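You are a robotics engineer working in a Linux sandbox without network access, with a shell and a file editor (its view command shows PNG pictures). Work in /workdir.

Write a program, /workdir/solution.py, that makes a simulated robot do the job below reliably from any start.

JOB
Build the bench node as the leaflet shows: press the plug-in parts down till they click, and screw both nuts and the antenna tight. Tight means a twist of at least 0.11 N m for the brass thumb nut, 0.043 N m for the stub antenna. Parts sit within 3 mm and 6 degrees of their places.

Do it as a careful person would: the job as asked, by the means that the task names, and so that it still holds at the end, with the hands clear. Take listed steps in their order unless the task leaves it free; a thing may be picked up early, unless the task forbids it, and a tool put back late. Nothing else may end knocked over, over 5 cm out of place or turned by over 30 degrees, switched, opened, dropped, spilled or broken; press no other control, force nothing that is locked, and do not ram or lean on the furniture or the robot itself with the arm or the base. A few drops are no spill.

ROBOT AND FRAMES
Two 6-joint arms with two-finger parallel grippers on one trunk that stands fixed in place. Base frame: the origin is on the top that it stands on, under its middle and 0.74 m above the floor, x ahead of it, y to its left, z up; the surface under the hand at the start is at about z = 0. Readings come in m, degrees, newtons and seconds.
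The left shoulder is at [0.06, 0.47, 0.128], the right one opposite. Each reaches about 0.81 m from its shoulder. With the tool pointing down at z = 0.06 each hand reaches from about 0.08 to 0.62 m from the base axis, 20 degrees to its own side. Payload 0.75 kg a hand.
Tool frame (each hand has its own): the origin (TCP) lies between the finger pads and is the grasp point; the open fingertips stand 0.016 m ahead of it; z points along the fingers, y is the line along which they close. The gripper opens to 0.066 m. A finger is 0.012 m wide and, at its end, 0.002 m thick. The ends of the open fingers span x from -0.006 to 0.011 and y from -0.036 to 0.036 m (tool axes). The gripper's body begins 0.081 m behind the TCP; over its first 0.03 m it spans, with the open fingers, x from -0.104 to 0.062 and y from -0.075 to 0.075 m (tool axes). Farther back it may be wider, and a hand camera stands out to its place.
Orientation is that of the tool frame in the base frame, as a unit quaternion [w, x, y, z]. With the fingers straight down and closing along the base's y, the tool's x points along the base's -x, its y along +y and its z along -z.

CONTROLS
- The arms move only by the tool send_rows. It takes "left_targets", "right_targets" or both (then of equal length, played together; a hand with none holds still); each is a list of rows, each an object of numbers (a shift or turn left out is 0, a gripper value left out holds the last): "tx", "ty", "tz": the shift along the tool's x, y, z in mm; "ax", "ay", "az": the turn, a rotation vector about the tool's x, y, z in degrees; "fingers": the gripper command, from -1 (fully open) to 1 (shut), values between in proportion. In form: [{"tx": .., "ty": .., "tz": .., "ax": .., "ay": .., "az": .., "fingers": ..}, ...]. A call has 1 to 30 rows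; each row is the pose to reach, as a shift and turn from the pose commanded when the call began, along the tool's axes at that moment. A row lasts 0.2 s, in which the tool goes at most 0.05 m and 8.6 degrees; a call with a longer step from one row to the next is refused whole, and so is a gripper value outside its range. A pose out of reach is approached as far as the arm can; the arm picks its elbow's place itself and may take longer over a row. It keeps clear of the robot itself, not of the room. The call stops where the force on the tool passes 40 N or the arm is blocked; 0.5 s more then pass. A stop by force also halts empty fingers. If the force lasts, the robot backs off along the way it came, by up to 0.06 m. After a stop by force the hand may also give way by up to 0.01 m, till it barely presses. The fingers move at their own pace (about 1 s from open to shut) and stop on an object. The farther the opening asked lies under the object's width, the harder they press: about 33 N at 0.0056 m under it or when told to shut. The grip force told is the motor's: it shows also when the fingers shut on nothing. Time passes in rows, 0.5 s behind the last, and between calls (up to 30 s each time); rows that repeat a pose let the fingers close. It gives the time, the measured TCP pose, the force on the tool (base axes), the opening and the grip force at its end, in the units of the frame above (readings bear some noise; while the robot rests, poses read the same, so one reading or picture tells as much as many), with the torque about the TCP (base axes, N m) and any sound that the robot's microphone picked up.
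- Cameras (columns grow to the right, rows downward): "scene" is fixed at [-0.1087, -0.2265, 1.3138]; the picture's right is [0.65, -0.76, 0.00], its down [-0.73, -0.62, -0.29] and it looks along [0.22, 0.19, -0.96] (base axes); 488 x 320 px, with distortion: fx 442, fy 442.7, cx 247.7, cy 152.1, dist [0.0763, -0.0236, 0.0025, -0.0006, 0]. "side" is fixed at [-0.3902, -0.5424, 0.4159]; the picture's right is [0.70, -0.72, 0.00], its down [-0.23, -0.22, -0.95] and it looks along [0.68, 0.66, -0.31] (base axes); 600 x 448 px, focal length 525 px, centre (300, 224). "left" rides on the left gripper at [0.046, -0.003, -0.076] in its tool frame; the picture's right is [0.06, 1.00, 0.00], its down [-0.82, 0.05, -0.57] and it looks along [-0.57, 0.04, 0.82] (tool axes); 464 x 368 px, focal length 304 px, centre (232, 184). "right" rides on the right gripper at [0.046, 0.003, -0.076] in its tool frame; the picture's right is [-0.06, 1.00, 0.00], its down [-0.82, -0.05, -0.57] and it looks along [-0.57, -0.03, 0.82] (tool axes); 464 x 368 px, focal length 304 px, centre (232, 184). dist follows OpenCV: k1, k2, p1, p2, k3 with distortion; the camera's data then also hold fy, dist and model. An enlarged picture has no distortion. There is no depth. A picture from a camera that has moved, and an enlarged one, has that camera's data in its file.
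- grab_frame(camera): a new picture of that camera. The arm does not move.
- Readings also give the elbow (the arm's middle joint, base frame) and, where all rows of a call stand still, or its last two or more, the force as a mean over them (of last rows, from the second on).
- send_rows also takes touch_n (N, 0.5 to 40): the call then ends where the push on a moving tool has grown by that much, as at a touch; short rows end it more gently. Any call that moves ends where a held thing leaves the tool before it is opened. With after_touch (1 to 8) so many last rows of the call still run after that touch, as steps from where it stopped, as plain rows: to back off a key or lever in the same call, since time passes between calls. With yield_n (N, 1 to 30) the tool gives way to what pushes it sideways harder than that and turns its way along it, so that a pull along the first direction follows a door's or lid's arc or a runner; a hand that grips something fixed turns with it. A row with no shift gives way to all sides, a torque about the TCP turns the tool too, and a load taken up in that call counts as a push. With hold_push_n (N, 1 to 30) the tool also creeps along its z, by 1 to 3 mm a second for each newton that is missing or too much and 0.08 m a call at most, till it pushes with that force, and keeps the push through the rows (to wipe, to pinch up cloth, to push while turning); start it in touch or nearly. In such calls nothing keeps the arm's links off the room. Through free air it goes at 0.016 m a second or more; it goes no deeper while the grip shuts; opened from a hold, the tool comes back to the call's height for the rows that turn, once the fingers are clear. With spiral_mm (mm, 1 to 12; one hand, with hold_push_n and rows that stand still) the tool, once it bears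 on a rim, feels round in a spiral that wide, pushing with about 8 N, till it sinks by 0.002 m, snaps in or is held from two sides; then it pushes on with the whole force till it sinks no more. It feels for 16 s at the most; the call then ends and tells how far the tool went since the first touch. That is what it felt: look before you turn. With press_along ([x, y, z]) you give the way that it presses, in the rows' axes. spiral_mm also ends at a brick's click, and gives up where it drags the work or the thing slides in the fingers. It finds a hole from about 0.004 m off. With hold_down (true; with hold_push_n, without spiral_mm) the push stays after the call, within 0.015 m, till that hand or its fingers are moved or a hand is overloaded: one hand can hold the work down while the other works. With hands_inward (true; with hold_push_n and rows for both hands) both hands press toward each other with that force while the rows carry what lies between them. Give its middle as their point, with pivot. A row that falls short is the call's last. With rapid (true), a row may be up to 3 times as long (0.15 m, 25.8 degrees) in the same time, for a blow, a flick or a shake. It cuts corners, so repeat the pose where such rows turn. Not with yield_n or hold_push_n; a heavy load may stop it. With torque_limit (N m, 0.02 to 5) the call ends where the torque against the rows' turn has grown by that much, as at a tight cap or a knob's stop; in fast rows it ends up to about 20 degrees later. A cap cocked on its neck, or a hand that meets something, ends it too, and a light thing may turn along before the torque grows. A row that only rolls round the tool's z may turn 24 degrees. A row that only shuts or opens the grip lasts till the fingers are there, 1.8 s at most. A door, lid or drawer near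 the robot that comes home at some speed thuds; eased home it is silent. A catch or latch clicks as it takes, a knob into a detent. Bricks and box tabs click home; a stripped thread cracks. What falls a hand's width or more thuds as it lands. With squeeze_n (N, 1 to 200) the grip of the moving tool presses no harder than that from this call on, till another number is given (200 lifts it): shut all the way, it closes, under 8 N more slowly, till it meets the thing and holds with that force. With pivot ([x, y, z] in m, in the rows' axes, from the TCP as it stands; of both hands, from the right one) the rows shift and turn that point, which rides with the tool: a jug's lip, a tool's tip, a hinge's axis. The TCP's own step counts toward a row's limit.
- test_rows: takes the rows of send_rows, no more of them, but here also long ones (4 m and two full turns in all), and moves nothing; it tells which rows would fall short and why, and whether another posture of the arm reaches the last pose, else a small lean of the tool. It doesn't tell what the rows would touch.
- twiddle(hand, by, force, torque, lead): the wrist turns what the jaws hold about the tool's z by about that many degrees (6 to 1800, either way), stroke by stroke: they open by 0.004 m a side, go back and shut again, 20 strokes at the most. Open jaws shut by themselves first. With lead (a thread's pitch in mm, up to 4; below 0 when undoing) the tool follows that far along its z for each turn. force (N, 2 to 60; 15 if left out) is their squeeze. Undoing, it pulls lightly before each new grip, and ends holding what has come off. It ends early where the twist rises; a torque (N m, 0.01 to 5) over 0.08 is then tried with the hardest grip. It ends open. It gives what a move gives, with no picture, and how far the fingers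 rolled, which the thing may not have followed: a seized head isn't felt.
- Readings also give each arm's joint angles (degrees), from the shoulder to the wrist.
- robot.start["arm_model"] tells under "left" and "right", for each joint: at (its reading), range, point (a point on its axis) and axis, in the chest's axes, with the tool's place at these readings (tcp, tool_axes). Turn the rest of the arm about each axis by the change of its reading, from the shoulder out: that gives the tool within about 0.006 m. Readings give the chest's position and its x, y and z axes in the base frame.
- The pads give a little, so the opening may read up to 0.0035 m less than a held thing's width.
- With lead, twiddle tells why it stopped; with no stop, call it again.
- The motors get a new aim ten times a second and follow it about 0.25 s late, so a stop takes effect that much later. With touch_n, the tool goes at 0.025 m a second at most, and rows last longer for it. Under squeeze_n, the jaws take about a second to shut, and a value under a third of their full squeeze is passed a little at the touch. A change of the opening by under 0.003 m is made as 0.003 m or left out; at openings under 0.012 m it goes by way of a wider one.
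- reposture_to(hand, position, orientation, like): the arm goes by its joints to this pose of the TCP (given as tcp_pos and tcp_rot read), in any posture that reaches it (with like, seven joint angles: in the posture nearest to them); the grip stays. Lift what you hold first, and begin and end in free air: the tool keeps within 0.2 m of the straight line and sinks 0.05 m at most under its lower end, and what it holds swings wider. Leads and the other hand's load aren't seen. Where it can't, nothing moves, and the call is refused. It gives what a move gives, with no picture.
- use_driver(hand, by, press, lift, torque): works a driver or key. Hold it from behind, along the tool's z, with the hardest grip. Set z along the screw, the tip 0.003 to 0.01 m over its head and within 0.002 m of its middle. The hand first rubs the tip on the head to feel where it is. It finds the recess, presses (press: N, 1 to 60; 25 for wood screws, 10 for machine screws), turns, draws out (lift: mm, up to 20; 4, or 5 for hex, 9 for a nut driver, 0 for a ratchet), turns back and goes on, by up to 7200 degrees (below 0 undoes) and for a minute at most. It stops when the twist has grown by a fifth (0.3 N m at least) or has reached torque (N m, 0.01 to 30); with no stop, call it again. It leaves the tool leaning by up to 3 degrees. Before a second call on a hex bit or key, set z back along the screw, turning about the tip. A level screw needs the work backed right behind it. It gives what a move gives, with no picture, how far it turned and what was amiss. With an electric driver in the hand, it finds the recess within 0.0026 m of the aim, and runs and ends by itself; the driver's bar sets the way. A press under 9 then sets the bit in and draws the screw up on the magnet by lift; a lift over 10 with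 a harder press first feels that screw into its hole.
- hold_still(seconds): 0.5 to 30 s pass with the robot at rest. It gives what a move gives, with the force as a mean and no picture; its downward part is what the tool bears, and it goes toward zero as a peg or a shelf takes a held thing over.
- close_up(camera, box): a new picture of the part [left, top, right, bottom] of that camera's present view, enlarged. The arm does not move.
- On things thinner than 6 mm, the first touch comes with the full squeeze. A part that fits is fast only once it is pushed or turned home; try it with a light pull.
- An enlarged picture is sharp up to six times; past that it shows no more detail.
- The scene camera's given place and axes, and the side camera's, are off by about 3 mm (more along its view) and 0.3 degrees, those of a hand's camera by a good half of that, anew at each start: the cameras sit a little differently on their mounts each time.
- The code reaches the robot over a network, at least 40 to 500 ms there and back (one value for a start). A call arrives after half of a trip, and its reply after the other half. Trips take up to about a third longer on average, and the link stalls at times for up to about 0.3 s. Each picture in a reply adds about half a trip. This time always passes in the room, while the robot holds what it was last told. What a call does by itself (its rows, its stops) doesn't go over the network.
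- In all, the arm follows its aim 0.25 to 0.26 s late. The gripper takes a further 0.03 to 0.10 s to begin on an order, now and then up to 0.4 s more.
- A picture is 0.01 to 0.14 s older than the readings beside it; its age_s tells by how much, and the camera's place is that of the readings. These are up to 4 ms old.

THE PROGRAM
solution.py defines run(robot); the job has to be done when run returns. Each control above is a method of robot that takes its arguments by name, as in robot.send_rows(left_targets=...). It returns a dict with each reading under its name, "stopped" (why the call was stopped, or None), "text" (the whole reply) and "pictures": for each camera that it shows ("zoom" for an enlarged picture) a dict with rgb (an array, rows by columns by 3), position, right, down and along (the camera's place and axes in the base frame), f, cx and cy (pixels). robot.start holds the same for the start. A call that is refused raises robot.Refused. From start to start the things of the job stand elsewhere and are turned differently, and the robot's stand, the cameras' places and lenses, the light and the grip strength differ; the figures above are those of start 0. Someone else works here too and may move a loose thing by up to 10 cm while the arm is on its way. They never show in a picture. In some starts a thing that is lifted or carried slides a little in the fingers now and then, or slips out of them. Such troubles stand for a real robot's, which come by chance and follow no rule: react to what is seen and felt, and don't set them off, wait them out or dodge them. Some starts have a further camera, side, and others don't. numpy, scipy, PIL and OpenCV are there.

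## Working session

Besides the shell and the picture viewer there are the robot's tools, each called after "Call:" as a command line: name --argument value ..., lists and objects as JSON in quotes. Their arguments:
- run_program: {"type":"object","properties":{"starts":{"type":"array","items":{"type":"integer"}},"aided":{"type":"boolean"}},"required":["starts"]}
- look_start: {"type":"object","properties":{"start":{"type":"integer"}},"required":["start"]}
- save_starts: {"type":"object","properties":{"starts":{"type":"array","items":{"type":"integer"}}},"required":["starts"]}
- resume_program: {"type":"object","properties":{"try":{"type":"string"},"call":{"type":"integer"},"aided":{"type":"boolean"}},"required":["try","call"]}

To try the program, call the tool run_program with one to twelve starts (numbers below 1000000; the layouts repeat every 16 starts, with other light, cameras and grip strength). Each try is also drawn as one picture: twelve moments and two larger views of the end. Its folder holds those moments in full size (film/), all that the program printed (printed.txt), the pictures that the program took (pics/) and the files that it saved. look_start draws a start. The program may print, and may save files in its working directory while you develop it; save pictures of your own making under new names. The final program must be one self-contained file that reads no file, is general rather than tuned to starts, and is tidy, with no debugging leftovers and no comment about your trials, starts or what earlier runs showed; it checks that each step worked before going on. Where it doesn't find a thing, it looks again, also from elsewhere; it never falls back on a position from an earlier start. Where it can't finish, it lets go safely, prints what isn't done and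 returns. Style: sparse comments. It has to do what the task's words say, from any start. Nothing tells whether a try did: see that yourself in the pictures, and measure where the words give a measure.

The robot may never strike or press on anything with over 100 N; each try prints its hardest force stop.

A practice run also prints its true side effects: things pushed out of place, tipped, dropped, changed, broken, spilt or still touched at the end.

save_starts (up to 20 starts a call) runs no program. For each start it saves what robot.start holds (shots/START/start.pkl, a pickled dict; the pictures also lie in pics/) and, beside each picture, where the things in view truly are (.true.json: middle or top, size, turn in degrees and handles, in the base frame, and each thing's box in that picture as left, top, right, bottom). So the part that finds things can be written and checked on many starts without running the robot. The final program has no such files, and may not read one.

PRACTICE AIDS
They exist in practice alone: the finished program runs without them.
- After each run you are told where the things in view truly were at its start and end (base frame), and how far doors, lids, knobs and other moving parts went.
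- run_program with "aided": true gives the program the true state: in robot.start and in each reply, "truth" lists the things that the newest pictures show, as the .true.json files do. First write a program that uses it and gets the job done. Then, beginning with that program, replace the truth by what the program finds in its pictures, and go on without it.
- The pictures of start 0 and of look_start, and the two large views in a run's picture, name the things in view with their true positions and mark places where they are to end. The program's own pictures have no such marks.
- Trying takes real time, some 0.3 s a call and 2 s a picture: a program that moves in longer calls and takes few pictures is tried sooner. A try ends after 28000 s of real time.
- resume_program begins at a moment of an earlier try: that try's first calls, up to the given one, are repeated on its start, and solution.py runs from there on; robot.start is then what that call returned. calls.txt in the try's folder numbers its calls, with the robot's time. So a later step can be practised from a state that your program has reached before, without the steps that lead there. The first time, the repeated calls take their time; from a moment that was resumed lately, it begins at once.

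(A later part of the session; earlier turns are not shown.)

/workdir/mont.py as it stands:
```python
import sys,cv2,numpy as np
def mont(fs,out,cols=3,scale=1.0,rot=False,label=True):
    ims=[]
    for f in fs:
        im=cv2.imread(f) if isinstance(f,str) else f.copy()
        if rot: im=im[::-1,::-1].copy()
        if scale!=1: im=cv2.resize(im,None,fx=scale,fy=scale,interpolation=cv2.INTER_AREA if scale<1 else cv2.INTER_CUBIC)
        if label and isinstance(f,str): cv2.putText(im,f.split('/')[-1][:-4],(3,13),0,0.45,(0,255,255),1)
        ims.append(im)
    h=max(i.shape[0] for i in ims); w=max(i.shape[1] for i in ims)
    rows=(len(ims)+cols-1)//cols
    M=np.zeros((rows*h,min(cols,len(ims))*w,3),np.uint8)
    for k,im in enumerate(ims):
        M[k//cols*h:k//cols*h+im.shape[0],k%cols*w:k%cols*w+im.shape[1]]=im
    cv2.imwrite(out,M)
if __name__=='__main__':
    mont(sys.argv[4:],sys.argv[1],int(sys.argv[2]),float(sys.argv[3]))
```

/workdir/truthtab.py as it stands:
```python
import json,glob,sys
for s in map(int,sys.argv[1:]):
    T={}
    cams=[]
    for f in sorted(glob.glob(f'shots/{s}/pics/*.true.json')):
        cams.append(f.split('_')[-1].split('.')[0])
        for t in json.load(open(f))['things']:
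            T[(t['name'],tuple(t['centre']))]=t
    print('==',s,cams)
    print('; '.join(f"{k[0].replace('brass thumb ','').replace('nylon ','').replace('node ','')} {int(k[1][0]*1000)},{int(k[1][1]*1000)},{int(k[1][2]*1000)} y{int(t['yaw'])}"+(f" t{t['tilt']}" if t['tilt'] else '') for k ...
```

```bash
cd /workdir && cat src/i_job.py dev/aided.py dev/debug.py dev/load.py
```

```text
# ---------------------------------------------------------------- the job

ON_BENCH, ON_SEAT = (6, 6, 1.5, 0.7, 0.7, 8), (1.5, 1.5, 1.0, 0.3, 0.3, 0.7)


class Lost(Trouble):
    """A thing is not where it was."""


class Job:
    def __init__(self, robot):
        self.robot = robot
        self.arms = [Arm(robot, "right"), Arm(robot, "left")]
        self.ground = fixtures()
        self.things = [Thing(kind) for kind in [CHASSIS, REST, REST, PEGS] + [step.kind for step in STEPS]]
        self.working = None
        self.the(CHASSIS).seated = True

    def the(self, kind):
        return next(thing for thing in self.things if thing.kind is kind)

    def standing(self, *but):
        held = [arm.load for arm in self.arms]
        return [thing for thing in self.things if thing.T is not None and thing not in but and thing not in held]

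    def relief(self, *but):
        return Relief(self.ground, self.standing(*but))

    def round_about(self, thing):
        """Solids that may hide parts of the thing."""
        near = [t for t in self.standing(thing) if norm(t.middle - thing.middle) < t.kind.radius + thing.kind.radius + 15]
        return sum([t.solids() for t in near], [])

    # ------------------------------------------------------------ moving about

    def park(self, arm):
        home = pose(rot(Z * -20 * SIDE[arm.side]) @ DOWN, (300, 440 * SIDE[arm.side], 200))
        arm.follow(route(arm, self.relief(), home, WIDEST), WIDEST)

    def travel(self, arm, T, opening=None):
        if self.working is not arm:
            self.park(self.arms[self.arms[0] is arm])
            self.working = arm
        arm.follow(route(arm, self.relief(), T, max(arm.width, opening or 0)), opening)

    def calibrate(self):
        board, sightings, centre = self.the(COMPUTER), [], shift(*COMPUTER.middle)
        for arm in self.arms:
            shots, own = [], []
            for n in range(9):
                poses, sights = viewpoints(arm, self.relief(), board.middle, np.array([230, 330, 440]))
                q = arm.joints(poses)
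                novelty = np.min([norm((q - seen) * (1.5, 2, 1.5, 1, 1.3, 0.5), axis=1) for seen in own], 0) if own else 0
                self.travel(arm, poses[(novelty - 0.15 * np.abs(q - arm.q).max(1) + 80 * -unit(sights)[:, 2]).argmax()], WIDEST)
                if n == 0:
                    calibrate_eye(arm)
                view = arm.look(board.hull(), 45 if n < 2 else 14)
                found = search(view, COMPUTER, [board.T @ turn(Z * a) for a in ((-8, 0, 8) if n < 2 else (0,))],
                               50 if n < 2 else 15, (30, 30, 30, 8, 8, 8))
                found = refine([view], COMPUTER, found.T, 1.5, (30, 30, 30, 8, 8, 8))
                show(view, COMPUTER, found, "cal")  #D
                own.append(arm.q)
                if found.support > 0.55:
                    sightings.append((arm, arm.q, inv(view.T) @ found.T @ centre, found.spread))
                    middle, misfits = adjust_offsets(self.arms, sightings, board.T @ centre)
                    board.T = middle @ inv(centre)
                    note("cal", arm.side, arm.offsets, board.T[:3, 3], misfits)  #D
                if sum(s[0] is arm for s in sightings) >= 6:
                    break

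    # ------------------------------------------------------------ looking at things

    def place(self, thing, T):
        """Set a thing's pose; the node moves as one."""
        D = T @ inv(thing.T)
        for other in [t for t in self.things if t.seated] if thing.seated else [thing]:
            other.T = D @ other.T

    def check(self, arm, thing, doubt, loose=ON_BENCH, least=0.5, earlier=()):
        """Look at a thing from where the hand is and correct its pose; tells whether it was there."""
        view = arm.look(thing.hull(), doubt + 3)
        others, T = self.round_about(thing), thing.T
        if doubt > 5:
            T, doubt = search(view, thing.kind, [T], doubt, loose, others).T, 1
        found = refine([*earlier, view], thing.kind, T, doubt, loose, others, prior=thing.T)
        for v in [*earlier, view]: show(v, thing.kind, found, "check", others, thing.T)  #D
        if found.support > least and found.length > 15:
            self.place(thing, found.T)
        return found.support > least

    def check_hold(self, arm, doubt=1.5):
        thing = arm.load
        view = arm.look(apply(arm.pose @ arm.hold, thing.kind.hull), 4)
        view.blockers = view.blockers[:4]
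        found = refine([view], thing.kind, arm.pose @ arm.hold, doubt, (doubt, 0.3, doubt * 0.6, 0.7, 2 * doubt, 0.7), axes=arm.pose)
        show(view, thing.kind, found, "hold", (), arm.pose @ arm.hold, arm.pose)  #D
        if found.support > 0.45:
            arm.hold = inv(arm.pose) @ found.T
        thing.T = arm.pose @ arm.hold

    # ------------------------------------------------------------ taking and leaving

    def pick(self, thing, carry):
        arm, grip, G = carry.arm, carry.grip, inv(thing.T) @ carry.first
        self.travel(arm, thing.T @ G @ shift(z=-BACK), WIDEST)
        if not self.check(arm, thing, 12):
            raise Lost(thing)
        relief = self.relief(thing)
        opening = next((w for w in np.minimum(grip.width + np.array([20, 13]), grip.widest)
                        if relief.over(relief.near, thing.T @ G, finger_points(w + 2)) > 0.5), grip.width + 2 * PLAY)
        arm.move(thing.T @ G @ shift(z=-16), opening=opening)
        self.check(arm, thing, 2)
        arm.move(shift(z=3) @ thing.T @ G @ shift(z=-3), 6)
        arm.poise(thing.T @ G, PAD, 2.5, 0.7, 4)
        for _ in range(3):
            if arm.miss(thing.T @ G)[2] < -0.7:
                arm.dip(-arm.miss(thing.T @ G)[2] - 0.2)
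        note("pick miss", arm.miss(thing.T @ G), "force", arm.force)  #D
        arm.fingers(0)
        note("gripped", thing.kind.name, arm.width, grip.width, arm.reply[arm.side + "_gripper_force"], "force", arm.force, "moved", arm.miss(thing.T @ G))  #D
        if abs(arm.width + 1.5 - grip.width) > 4:
            raise Trouble("the fingers missed the " + thing.kind.name)
        hold, point = inv(arm.pose) @ thing.T, apply(G @ inv(grip.G), grip.point)
        at = apply(hold, point)
        R = swing(hold[:3, :3] @ G[:3, 1], Y) @ hold[:3, :3]
        arm.load, arm.hold, arm.symmetry = thing, pose(R, at * (1, 0, 1) - R @ point), G @ inv(grip.G)
        arm.move(shift(z=LIFT) @ arm.pose, 8)
        self.check_hold(arm)

    def let_go(self, arm, play):
        thing, width = arm.load, arm.width + 2 + 2 * play
        thing.T = arm.pose @ arm.hold
        arm.fingers(min(width, WIDEST))
        arm.load = None
        arm.move(arm.pose @ shift(z=-BACK), 8)

    def put(self, carry):
        arm, thing = carry.arm, carry.arm.load
        goal = carry.last @ inv(carry.grip.G) @ inv(arm.symmetry)
        self.travel(arm, shift(z=LIFT) @ goal @ inv(arm.hold))
        self.check_hold(arm)
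        arm.move(shift(z=6) @ goal @ inv(arm.hold))
        arm.poise(goal @ inv(arm.hold), PAD, 3, 1.5, 2)
        for _ in range(5):
            before = arm.miss(goal @ inv(arm.hold))[2]
            arm.dip(max(-before, 0) + 1.5)
            note("put", arm.miss(goal @ inv(arm.hold)), arm.force)  #D
            if arm.miss(goal @ inv(arm.hold))[2] - before < 0.6 * (max(-before, 0) + 1.5):
                break
        self.let_go(arm, PLAY)
        thing.T = goal
        arm.fingers(WIDEST)
        self.check(arm, thing, 8)

    def sight_base(self, arm, base, T, point):
        """Look at the base past the thing in the hand, with the hand turned as at T."""
        big, views, relief = arm.load.kind.radius > 40, [], self.relief()
        load = apply(arm.hold, arm.load.kind.hull)
        for spot in ((-0.55, -0.4), (0.55, -0.4)) if big else ((0, -0.36),):
            ray = T[:3, :3] @ arm.eye[:3, :3] @ unit(np.r_[spot, 1.0])
            ways = np.array([pose(T[:3, :3], point - ray * distance - T[:3, :3] @ arm.eye[:3, 3])
                             for distance in ((210, 190, 240, 175, 280) if big else (135, 150, 125, 170, 190))])
            ways = ways[(arm.room(ways) > 0) & (relief.clearance(ways, arm.width, load) > 4)]
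            if len(ways):
                self.travel(arm, ways[0])
                views.append(arm.look(base.hull(), 7))
        note("sight_base views", len(views))  #D
        return self.check(arm, base, 4, (4, 4, 2, 0.5, 0.5, 2), earlier=views[:-1])

    def seat(self, step, carry):
        arm, thing, base = carry.arm, carry.arm.load, self.the(step.base)
        turned = inv(base.T @ step.seat) @ carry.last @ inv(carry.grip.G) @ inv(arm.symmetry)

        def tool(height):
            return base.T @ step.seat @ shift(z=height) @ turned @ inv(arm.hold)

        def sunk():
            return apply(inv(base.T @ step.seat), apply(arm.pose @ arm.hold @ inv(turned), (0, 0, 0)))

        big = thing.kind.radius > 40
        self.sight_base(arm, base, tool(0), apply(base.T @ step.seat, (0, 0, -LOWER if big else step.depth)))
        self.check_hold(arm)
        self.travel(arm, tool(step.depth + 22))
        foot = apply(arm.hold @ inv(turned), (-16, -22, 0) if big else (0, 0, 0))
        for attempt in range(4):
            arm.move(tool(step.depth + 5), 6)
            if not big:
                self.check(arm, base, 1.5, ON_SEAT)
            self.check_hold(arm, 1)
            arm.poise(tool(step.depth), foot, 2.5, 0.35)
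            note("hover", sunk() - Z * step.depth, rotvec(arm.pose @ inv(tool(0))), arm.force)  #D
            snapshot(arm, "hover")  #D
            for _ in range(3):
                arm.dip(min(sunk()[2] - step.depth + 3, 4), foot)
                note("dip", sunk() - Z * step.depth, arm.force)  #D
                if sunk()[2] < step.depth - 2.2:
                    break
            snapshot(arm, "dipped")  #D
            self.check_hold(arm, 1)
            note("dipped", sunk() - Z * step.depth, arm.force)  #D
            if sunk()[2] < step.depth - 2.2 or not big:
                break
        for height in np.linspace(step.depth - 3, -1, int(step.depth / 8) + 2)[1:] if not step.twist else ():
            text = arm.move(tool(height), 3, free=False)
            note("down", height, sunk(), arm.force)  #D
            if sunk()[2] > height + 2.5:
                break
        snapshot(arm, "down")  #D
        if not step.twist:
            for force in (6, 10, 14, 18, 22, 26, 30, 34) if step.click else (8,):
                text = arm.push(force, foot)
                note("push", force, sunk(), arm.force)  #D
                if "snap" in text or "click" in text:
                    break
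            snapshot(arm, "pushed")  #D
            self.check_hold(arm, 1)  #D
            arm.push(0, foot)
            note("push", 0, sunk(), arm.force)  #D
        if step.twist:
            checkpoint(self, f"t{STEPS.index(step)}")  #D
            for _ in range(8):
                arm.read(self.robot.twiddle(hand=arm.side, by=720, torque=step.twist * 1.4, lead=0.8))
                arm.lose_track(4, 0.5)
                note("twiddle", sunk(), arm.force, arm.reply["stopped"], arm.q)  #D
                T = base.T @ step.seat @ shift(z=sunk()[2]); v = arm.look(apply(T, thing.kind.hull), 8); v.blockers = v.blockers[:4]; show(v, thing.kind, refine([v], thing.kind, T, 3, (1, 1, 4, 1, 1, 0.1), self.round_about(thing)), "twiddled", (), T)  #D
                if arm.reply["stopped"]:
                    break
        self.let_go(arm, 2)
        thing.T, thing.seated = base.T @ step.seat @ turned, True
        arm.fingers(WIDEST)
        self.check(arm, base, 2, (1.5, 1.5, 1, 0.3, 0.3, 1))
        v = arm.look(thing.hull(), 5); show(v, thing.kind, refine([v], thing.kind, thing.T, 2, (0.3, 0.3, 4, 1, 1, 2), self.round_about(thing)), "after", self.round_about(thing), thing.T)  #D

    def finish_costs(self, step, relief):
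        goal, finish = self.the(step.base).T @ step.seat, []
        for arm in self.arms:
            costs, tools = grip_costs(arm, relief, step.kind, [goal], step.depth + 25, 4.0, 2.0)
            if step.twist:
                costs[lean_of(tools) > 4] = np.inf
            finish.append((costs, tools))
        return finish

    def do(self, step):
        for _ in range(6):
            loose = [thing for thing in self.things if thing.kind is step.kind and not thing.seated]
            thing = loose[0]
            relief = self.relief(thing)
            carry = plan_carry(self.arms, relief, thing, self.finish_costs(step, relief), [])
            try:
                self.pick(thing, carry)
            except Lost:
                relocate(self, thing)
                continue
            if carry.final:
                return self.seat(step, carry)
            self.put(carry)


NAMES={'node chassis':CHASSIS,'computer board':COMPUTER,'controller board':CONTROLLER,'nylon spacer':SPACER,'chip cooler':COOLER,'brass thumb nut':NUT,'four-pole plug':GREEN,'three-pole plug':ORANGE,'radio module':RADIO,'clip-in fan':FAN,'stub antenna':ANTENNA,'board rest':REST,'peg block':PEGS}
def true_pose(k,t):
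    R=rot(Z*t['yaw'])@(rot(X*t['tilt']) if k is CONTROLLER else rot(Y*-90) if t['tilt']>45 else np.eye(3))
    T=pose(R,np.array(t['centre'])*1000+0.5*Z-R@k.middle)
    if k is COMPUTER: T[2,3]=23.6
    return T
def from_truth(job):
    for t in _S['truth'].values():
        k=NAMES.get(t['name']); th=next((x for x in job.things if x.kind is k and x.T is None),None)
        if th is not None: th.T=true_pose(k,t)
    note('missing',[x.kind.name for x in job.things if x.T is None])
def first_look(job,th):
    arm=job.arms[int(th.T[1,3]>0)]; T,_=best_viewpoint(arm,job.relief(),th.middle,230); job.travel(arm,T,WIDEST); v=arm.look(th.hull(),10)
    c=shift(*th.middle); f=search(v,th.kind,[c@turn(Z*a)@inv(c)@th.T for a in range(0,360,10 if th.kind in(ORANGE,GREEN) else 90)],8,ON_BENCH)
    show(v,th.kind,f,'first',(),th.T); th.T=f.T
def relocate(job,th):
    for a in job.arms: job.park(a)
    _S['truth']={}; job.robot.grab_frame(camera='scene')
    ts=[true_pose(th.kind,t) for t in _S['truth'].values() if NAMES.get(t['name']) is th.kind]
    th.T=min(ts,key=lambda T:min(100,norm(T[:3,3]-th.T[:3,3]))+T[2,3]); note('relocated',th.kind.name,th.T[:3,3]); first_look(job,th)
def run(robot):
    try:
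        if RESUME: job=restore(robot,f'/workdir/runs/{RESUME[0]}/state_{RESUME[1]}.pkl'); first=int(RESUME[1])
        else:
            job=Job(Proxy(robot)); first=0
            for a in job.arms: job.park(a)
            job.robot.grab_frame(camera='scene')
            from_truth(job)
            job.calibrate()
            for th in job.things:
                if th.kind in(ORANGE,GREEN,CONTROLLER,FAN,CHASSIS): first_look(job,th)
        for n,step in list(enumerate(STEPS))[first:LAST]:
            checkpoint(job,n); note('=====',step.kind.name); job.do(step)
        checkpoint(job,LAST)
    except Exception: note(traceback.format_exc())
import pickle,time,re,os,traceback
np.set_printoptions(precision=2,suppress=True,linewidth=250)
_LOG=open('log.txt','w'); _N=[0]; _S={'calls':0,'time':0,'truth':{}}
os.makedirs('dbg',exist_ok=True)
def note(*a):
    _LOG.write(f"[{_S['calls']} {_S['time']:.0f}s c{time.process_time():.0f}] "+' '.join(f'{x:.2f}' if isinstance(x,(float,np.floating)) else str(x) for x in a)+'\n'); _LOG.flush()
def sounds(text):
    return ' | '.join(l for l in text.split('\n') if not re.match(r'(time|left_|right_|chest|(left|right) joints allow|stops so far)',l))
def _save(im,tag):
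    _N[0]+=1; cv2.imwrite(f'dbg/{_N[0]:03d}_{tag}.jpg',im,[cv2.IMWRITE_JPEG_QUALITY,88]); return _N[0]
def show(view,kind,found,tag,others=(),before=None,axes=None):
    im=np.ascontiguousarray(view.rgb[...,::-1]).astype(np.uint8)
    for u in view.edges(kind.solids,found.T,others,5)[1]: cv2.circle(im,(int(u[0]*16),int(u[1]*16)),10,(255,0,255),-1,cv2.LINE_AA,4)
    cv2.putText(im,f'{found.support:.2f} {found.score:.2f}',(3,360),0,.5,(0,255,255))
    n=_save(im,tag); extra=()
    if before is not None:
        A=np.eye(3) if axes is None else axes[:3,:3].T
        extra=('d',A@(apply(found.T,kind.middle)-apply(before,kind.middle)),A@rotvec(found.T@inv(before)))
    note(f'#{n}',tag,kind.name,'sup',found.support,'len',int(found.length),*extra)
def snapshot(arm,tag):
    _save(np.ascontiguousarray(arm.snap((100,30,364,240))[0]['rgb'][...,::-1]),tag)
class Proxy:
    def __init__(s,r): s.r=r; s.start=r.start; s.Refused=r.Refused; s.keep(r.start)
    def keep(s,r):
        _S['time']=r.get('time',_S['time'])
        for t in r.get('truth',[]) or []: _S['truth'][(t['name'],tuple(t['centre']))]=t
    def __getattr__(s,n):
        def f(**k):
            r=getattr(s.r,n)(**k); _S['calls']+=1; s.keep(r)
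            if n not in('close_up','grab_frame','test_rows') and sounds(r['text']).strip(): note('  reply',n,sounds(r['text']))
            return r
        return f
ALLKINDS=[k for k in list(globals().values()) if isinstance(k,Kind)]
class _P(pickle.Pickler):
    def persistent_id(s,o):
        if isinstance(o,Kind): return o.name
        if isinstance(o,Proxy): return 'robot'
        if isinstance(o,type) and o.__name__ in('Job','Arm','Thing','Friction'): return 'class '+o.__name__
def checkpoint(job,tag):
    job.robot.hold_still(seconds=0.5)
    g=job.ground; job.ground=None
    with open(f'state_{tag}.pkl','wb') as f: _P(f).dump((job,_S['calls']))
    job.ground=g; note('checkpoint',tag,'call',_S['calls'])
def restore(robot,path):
    px=Proxy(robot)
    class U(pickle.Unpickler):
        def persistent_load(s,i):
            return px if i=='robot' else globals()[i[6:]] if i.startswith('class ') else next(k for k in ALLKINDS if k.name==i)
    job,_S['calls']=U(open(path,'rb')).load(); job.ground=fixtures(); return job
_TR=open('trace.txt','w')
def trace(arm,start,goal,way):
    _TR.write(f"{_S['calls']} {arm.side[0]} d {goal-start} way {np.round(way).astype(int)} err {arm.q-goal} mm {(arm.pose@shift(*PAD)-arm.pose_at(goal)@shift(*PAD))[:3,3]} st {arm.friction.state[6:]}\n"); _TR.flush()
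import glob,pickle
exec(''.join(open(f).read() for f in sorted(glob.glob('/workdir/src/*.py'))))
np.set_printoptions(precision=2,suppress=True,linewidth=220)
def note(*a): pass
def show(*a,**k): pass
def plot(series,out,cols=6,size=300):
    ims=[]
    for title,sets,lim in series:
        im=np.full((size,size,3),255,np.uint8); (x0,x1),(y0,y1)=lim
        P=lambda x,y:(int((x-x0)/(x1-x0)*size),int(size-(y-y0)/(y1-y0)*size))
        cv2.line(im,P(x0,0),P(x1,0),(200,200,200)); cv2.line(im,P(0,y0),P(0,y1),(200,200,200)); cv2.rectangle(im,(0,0),(size-1,size-1),0)
        for (xs,ys),c in zip(sets,[(255,0,0),(0,0,255),(0,160,0),(0,0,0)]):
            for x,y in zip(xs,ys): cv2.circle(im,P(x,y),2,c,-1)
        cv2.putText(im,f'{title} {lim}',(3,12),0,.38,0); ims.append(im)
    while len(ims)%cols: ims.append(ims[0]*0)
    cv2.imwrite(out,np.vstack([np.hstack(ims[i:i+cols]) for i in range(0,len(ims),cols)]))
def gravity(h,q):
    T,P,A=chain(h,q); m=[0,0.8,0.35,0.4,0.2,0.6]
    c=[P[0],(P[1]+P[2])/2,(P[2]+P[3])/2,(P[3]+P[4])/2,(P[4]+P[5])/2,apply(T,(-10,0,-90))]
    return np.array([sum(A[j]@np.cross(c[k]-P[j],-Z*9.81*m[k]) for k in range(j,6)) for j in range(6)])/1000
def state(path):
    ALL=[k for k in list(globals().values()) if isinstance(k,Kind)]
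    class U(pickle.Unpickler):
        def persistent_load(s,i):
            return None if i=='robot' else globals()[i[6:]] if i.startswith('class ') else next(k for k in ALL if k.name==i)
    job,n=U(open(path,'rb')).load(); job.ground=fixtures(); return job
```

View /workdir/start0/pics/000_scene.png

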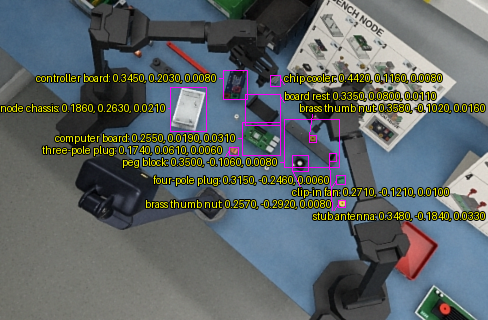

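```bash
cd /workdir && ls runs | tail -20; awk '/===== brass|===== nut/{f=1} f' runs/016_start5/log.txt | cut -c1-210 | head -120
```

```text
008_start2
009_start0
010_start1
011_start1
011_start5
012_start1
012_start5
013_start1
013_start5
014_start1
014_start5
015_start1
016_start1
016_start2
016_start5
016_start8
017_start5
018_start1
018_start5
018_start8
[312 450s c9] ===== nut
[312 450s c9] plan nut right final True cost 0.00 0.03 lean 0.00 0.27 w 20
[316 462s c9] #103 check nut sup 0.88 len 82 d [ 2.19 -0.29 -1.33] [-0.11 -0.34 -0.  ]
[318 464s c9] #104 check nut sup 0.89 len 86 d [-0.06 -0.07  0.71] [ 0.01 -0.01 -0.21]
[319 466s c9]    poise 0 [1.68 1.02] 5.61 0.23
[320 468s c9]    poise 1 [1.08 0.21] 1.70 0.92
[321 469s c9]    poise 2 [0.35 1.46] 4.11 0.20
[322 470s c9]    poise 3 [-0.37 -0.75] 2.96 0.25
[325 474s c9] pick miss [-0.63 -2.14 -1.1 ] force [-1.9 -2.3  0.8]
[326 475s c9] gripped nut 18.90 20 29.10 force [-1.47 -1.41  1.05] moved [-0.86 -2.56 -0.99]
[328 478s c9] #105 hold nut sup 0.93 len 84 d [0.45 0.   0.22] [-0.39  0.58  0.02]
[331 487s c9] sight_base views 1
[332 487s c10] #106 check chassis sup 0.82 len 189 d [0.92 0.55 1.83] [ 0.3  -0.08 -0.03]
[333 487s c10] #107 hold nut sup 0.92 len 84 d [ 0.29  0.04 -0.71] [-0.28 -0.5   0.02]
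[336 490s c10] #108 check chassis sup 0.79 len 95 d [0.16 0.1  0.22] [ 0.03 -0.03 -0.05]
[337 490s c10] #109 hold nut sup 0.93 len 84 d [ 0.06  0.   -0.09] [-0.03  0.15  0.03]
[337 490s c10]    poise 0 [-0.06 -0.28] 5.66 0.13
[338 492s c10]    poise 1 [ 0.34 -0.64] 3.06 0.13
[339 493s c10]    poise 2 [0.6  0.19] 0.89 0.34
[340 494s c10]    poise 3 [ 0.21 -0.3 ] 2.15 0.28
[340 494s c10] hover [-0.64 -0.15  2.15] [0.17 0.17 0.04] [ 0.1 -1.5 -3.4]
[342 496s c10] dip [-1.3  -0.62  0.68] [-0.8 -1.7  0.4]
[343 497s c10] dip [-1.3  -0.71  0.51] [-0.7  0.4  1.1]
[344 498s c10] dip [-1.28 -0.86 -0.45] [-2.2 -4.8  1.8]
[346 498s c10] #112 hold nut sup 0.95 len 85 d [ 0.04 -0.01 -0.13] [0.11 0.26 0.08]
[346 498s c10] dipped [-1.31 -0.92 -0.32] [-2.2 -4.8  1.8]
[348 500s c10] checkpoint t5 call 348
[349 560s c10]   reply twiddle fingers rolled: 340.0 | strokes: 3
[349 560s c10] twiddle [ 0.29 -0.83  5.5 ] [ 1.43  4.5  -0.52] None [ 72.08  33.51  72.82   2.79  74.63 152.11]
[350 560s c10] #114 twiddled nut sup 0.94 len 84 d [-1.15  1.1  -0.21] [ 0.67 -0.08 -0.  ]
[351 643s c10]   reply twiddle fingers rolled: 540.0 | strokes: 4
[351 643s c10] twiddle [ 3.77 -3.2   7.34] [ 1.86  4.98 -0.09] None [ 71.97  32.11  74.91   3.51  73.31 160.82]
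[352 643s c10] #115 twiddled nut sup 0.19 len 83 d [-0.26  1.04  2.25] [-0.24 -0.01 -0.  ]
[353 694s c10]   reply twiddle fingers rolled: 50.0 | strokes: 2 | stopped: the grip shut on nothing
[353 694s c10] twiddle [-0.36 -1.4  13.8 ] [0.84 0.55 1.43] the grip shut on nothing [  71.69   32.17   73.52    4.1    74.03 -140.09]
[354 694s c10] #116 twiddled nut sup 0.18 len 31 d [-0.5   1.3   0.45] [-0.07 -0.07 -0.  ]
[358 699s c10] #117 check chassis sup 0.36 len 256 d [-1.35  1.15  0.3 ] [0.13 0.   0.09]
[359 699s c10] #118 after nut sup 0.15 len 84 d [ 0.01  0.11 -0.82] [ 0.08  0.06 -0.23]
[360 701s c10] checkpoint 6 call 360
[360 701s c10] ===== nut
[360 701s c10] plan nut right final True cost 0.00 0.00 lean 0.00 0.56 w 20
[364 719s c10] #119 check nut sup 0.89 len 82 d [2.33 0.72 1.01] [-0.21  0.04  0.29]
[366 721s c10] #120 check nut sup 0.91 len 86 d [ 0.07  0.03 -0.62] [ 0.23 -0.03 -0.31]
[367 724s c10]    poise 0 [2.   1.15] 5.58 0.60
[368 725s c10]    poise 1 [-0.11 -0.65] 1.65 0.85
[369 726s c10]    poise 2 [-0.31 -0.35] 1.70 0.40
[370 728s c10] pick miss [ 0.01 -0.17  0.09] force [0.5 0.4 2.1]
[371 729s c10] gripped nut 17.60 20 29.40 force [0.44 0.32 3.84] moved [-0.1  -0.14  0.81]
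[373 732s c10] #121 hold nut sup 0.93 len 76 d [-0.42 -0.07  0.65] [0.16 0.19 0.14]
[375 735s c10] sight_base views 1
[376 735s c11] #122 check chassis sup 0.65 len 117 d [-0.85  0.85  0.01] [ 0.   -0.02  0.08]
[377 735s c11] #123 hold nut sup 0.91 len 75 d [ 0.04 -0.02  0.1 ] [0.1  0.39 0.13]
[380 739s c11] #124 check chassis sup 0.69 len 43 d [-0.11  0.14 -0.2 ] [-0.   -0.02  0.35]
[381 739s c11] #125 hold nut sup 0.90 len 77 d [ 0.16  0.02 -0.46] [-0.02 -0.29  0.16]
[381 739s c11]    poise 0 [1.38 0.63] 6.37 0.74
[382 741s c11]    poise 1 [ 0.92 -0.3 ] 2.78 0.18
[383 742s c11]    poise 2 [ 0.96 -0.29] 2.31 0.22
[384 743s c11]    poise 3 [0.07 0.34] 1.84 0.34
[384 743s c11] hover [-0.01  0.05  1.84] [ 0.   -0.04 -0.13] [-0.1 -0.9  1.1]
[386 744s c11] dip [ 0.51  0.09 -2.65] [0.7 0.7 1.2]
[388 744s c11] #128 hold nut sup 0.89 len 77 d [-0.01  0.03  0.02] [-0.01 -0.01  0.12]
[388 744s c11] dipped [ 0.5   0.13 -2.67] [0.7 0.7 1.2]
[390 746s c11] checkpoint t6 call 390
[391 785s c11]   reply twiddle fingers rolled: 200.0 | strokes: 2 | stopped: the grip shut on nothing
[391 785s c11] twiddle [ 2.14 -1.14  7.09] [1.07 2.82 1.06] the grip shut on nothing [ 71.42  23.01  90.51   1.11  67.91 -29.8 ]
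[392 785s c11] #130 twiddled nut sup 0.29 len 8 d [-0.58 -0.23 -0.41] [ 0.06 -0.08  0.  ]
[396 791s c11] #131 check chassis sup 0.32 len 251 d [0.05 0.45 0.14] [-0.03 -0.07  0.33]
[397 791s c11] #132 after nut sup 0.09 len 83 d [-0.13  0.    2.57] [ 0.04 -0.13  0.05]
[398 792s c11] checkpoint 7 call 398
[398 792s c11] ===== three-pole plug
[398 792s c11] plan three-pole plug right final False cost 0.03 6.02 lean 0.25 0.00 w 16.60
[400 798s c11] #133 check three-pole plug sup 0.92 len 161 d [ 0.25  0.5  -0.62] [ 0.28 -0.32  0.08]
[402 800s c11] #134 check three-pole plug sup 0.92 len 160 d [-0.2   0.1  -1.12] [-0.32  0.31  0.  ]
[403 802s c11]    poise 0 [-0.21  2.35] 1.63 0.62
[404 803s c11]    poise 1 [-0.21  0.49] 4.26 0.29
[407 807s c11] pick miss [-0.43 -1.14 -0.77] force [-7.  -8.8 -0.7]
[408 808s c11] gripped three-pole plug 16.00 16.60 28.60 force [-2.5  -2.89  4.65] moved [-0.74 -1.56 -0.27]
[410 811s c11] #135 hold three-pole plug sup 0.80 len 156 d [ 0.11 -0.    0.63] [-0.01 -0.5   0.16]
[412 815s c11] #136 hold three-pole plug sup 0.87 len 156 d [-0.01 -0.01 -0.1 ] [ 0.03  0.2  -0.04]
[413 817s c11]    poise 0 [-0.01  1.02] 17.09 0.75
[414 819s c11]    poise 1 [-0.52  0.05] 17.02 1.32
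[415 820s c11]    poise 2 [-0.81 -0.51] 16.91 1.48
[416 823s c12] put [ -2.81  -4.26 -16.88] [-1.9 -6.1 25.9]
[420 828s c12] #137 check three-pole plug sup 0.14 len 161 d [-6.69  5.76  0.75] [-0.    0.12  6.1 ]
[420 828s c12] plan three-pole plug right final False cost 0.84 3.55 lean 30.00 60.00 w 16.60
[423 839s c12] #138 check three-pole plug sup 0.24 len 158 d [-9.    8.8  -0.03] [-0.03 -0.07  1.01]
[426 845s c12] relocated three-pole plug [324.15  21.63  17.49]
[429 853s c12] #139 first three-pole plug sup 0.47 len 141 d [1.83 0.54 0.88] [  -0.      0.04 -179.93]
[429 853s c12] plan three-pole plug left final False cost 1.22 2.23 lean 44.98 45.00 w 16.60
[433 868s c12] #140 check three-pole plug sup 0.50 len 155 d [-0.4   0.44 -1.21] [ 0.43  0.08 -0.49]
[437 877s c13] relocated three-pole plug [324.15  21.63  17.49]
[440 885s c13] #141 first three-pole plug sup 0.43 len 141 d [ 1.67 -0.02  0.72] [ -0.03  -0.03 179.96]
[440 885s c13] plan three-pole plug left final False cost 1.22 2.23 lean 44.99 45.00 w 16.60
[444 900s c13] #142 check three-pole plug sup 0.49 len 155 d [-0.26  1.43 -0.26] [-0.18 -0.08 -0.13]
[448 909s c13] relocated three-pole plug [324.15  21.63  17.49]
[451 917s c13] #143 first three-pole plug sup 0.51 len 141 d [0.84 2.45 1.28] [-0.03 -0.14  1.48]
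[451 917s c13] plan three-pole plug right final False cost 1.04 2.35 lean 44.93 45.00 w 16.60
[455 930s c14] #144 check three-pole plug sup 0.43 len 123 d [ 0.64 -1.04  4.63] [ 0.03 -0.2  -1.87]
[458 937s c14] relocated three-pole plug [324.15  21.63  17.49]
[461 945s c14] #145 first three-pole plug sup 0.53 len 141 d [1.11 2.64 1.28] [-0.06 -0.07  0.53]
[461 945s c14] plan three-pole plug right final False cost 1.04 2.35 lean 44.92 45.00 w 16.60
[465 958s c14] #146 check three-pole plug sup 0.42 len 122 d [ 0.41 -2.66  5.27] [0.02 0.06 0.35]
[468 964s c14] relocated three-pole plug [324.15  21.63  17.49]
[471 972s c14] #147 first three-pole plug sup 0.44 len 141 d [1.6  0.05 0.7 ] [ -0.    -0.03 179.93]
[472 974s c14] checkpoint 8 call 472
[472 974s c14] ===== four-pole plug
[472 974s c15] plan four-pole plug right final False cost 0.85 7.13 lean 29.86 30.00 w 21.60
[476 987s c15] #148 check four-pole plug sup 0.85 len 181 d [ 0.48 -0.75 -1.97] [-0.49 -0.44 -0.06]
[478 989s c15] #149 check four-pole plug sup 0.83 len 174 d [-0.05  0.2  -0.27] [ 0.01 -0.09 -0.05]
[479 990s c15]    poise 0 [-0.13  2.17] 6.82 0.26
[480 992s c15]    poise 1 [-0.51 -0.01] 3.21 0.46
[483 995s c15] pick miss [-0.84 -1.24 -1.4 ] force [-0.6 -3.3  0.6]
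[484 996s c15] gripped four-pole plug 20.80 21.60 29.20 force [-0.71 -3.16  1.21] moved [-0.68 -1.15 -0.95]
[486 999s c15] #150 hold four-pole plug sup 0.80 len 168 d [-0.13  0.01  0.12] [0.32 0.23 0.11]
[489 1008s c15] #151 hold four-pole plug sup 0.81 len 168 d [0.03 0.   0.11] [ 0.02 -0.21  0.05]
[490 1010s c15]    poise 0 [1.51 0.82] 5.69 0.60
[491 1011s c15]    poise 1 [-0.26 -0.98] 1.88 0.91
[492 1012s c15]    poise 2 [-0.19  0.9 ] 3.98 0.36
[493 1014s c15] put [-0.35  0.84 -0.79] [0.1 0.4 6.9]
[497 1019s c15] #152 check four-pole plug sup 0.83 len 180 d [ 0.14 -0.64  1.35] [0.39 0.18 0.16]
```

```bash
cd /workdir && python3 truthtab.py 0 5 11 | cut -c1-160; python3 mont.py /tmp/m.png 3 1 shots/1/pics/000_right.png shots/1/pics/000_left.png shots/5/pics/000_right.png shots/11/pics/000_right.png shots/11/pics/000_left.png shots/14/pics/000_right.png
```

```text
== 0 ['left', 'right', 'scene', 'side']
board rest 255,24,11 y-84; board rest 335,80,11 y-90; nut 257,-292,8 y80; nut 358,-102,16 y-81; chip cooler 442,116,8 y-161; clip-in fan 271,-121,10 y102; compu
== 5 ['left', 'right', 'scene', 'side']
nut 240,-216,8 y167; nut 364,-213,8 y-118; chip cooler 285,307,8 y-8; clip-in fan 105,22,10 y-176; computer board 246,118,31 y-92; controller board 395,267,8 y-
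== 11 ['left', 'right', 'scene', 'side']
nut 276,-227,8 y45; nut 373,-161,9 y106 t90; chip cooler 284,-163,8 y57; clip-in fan 445,-232,10 y-147; computer board 250,-60,31 y-101; controller board 462,-1
```

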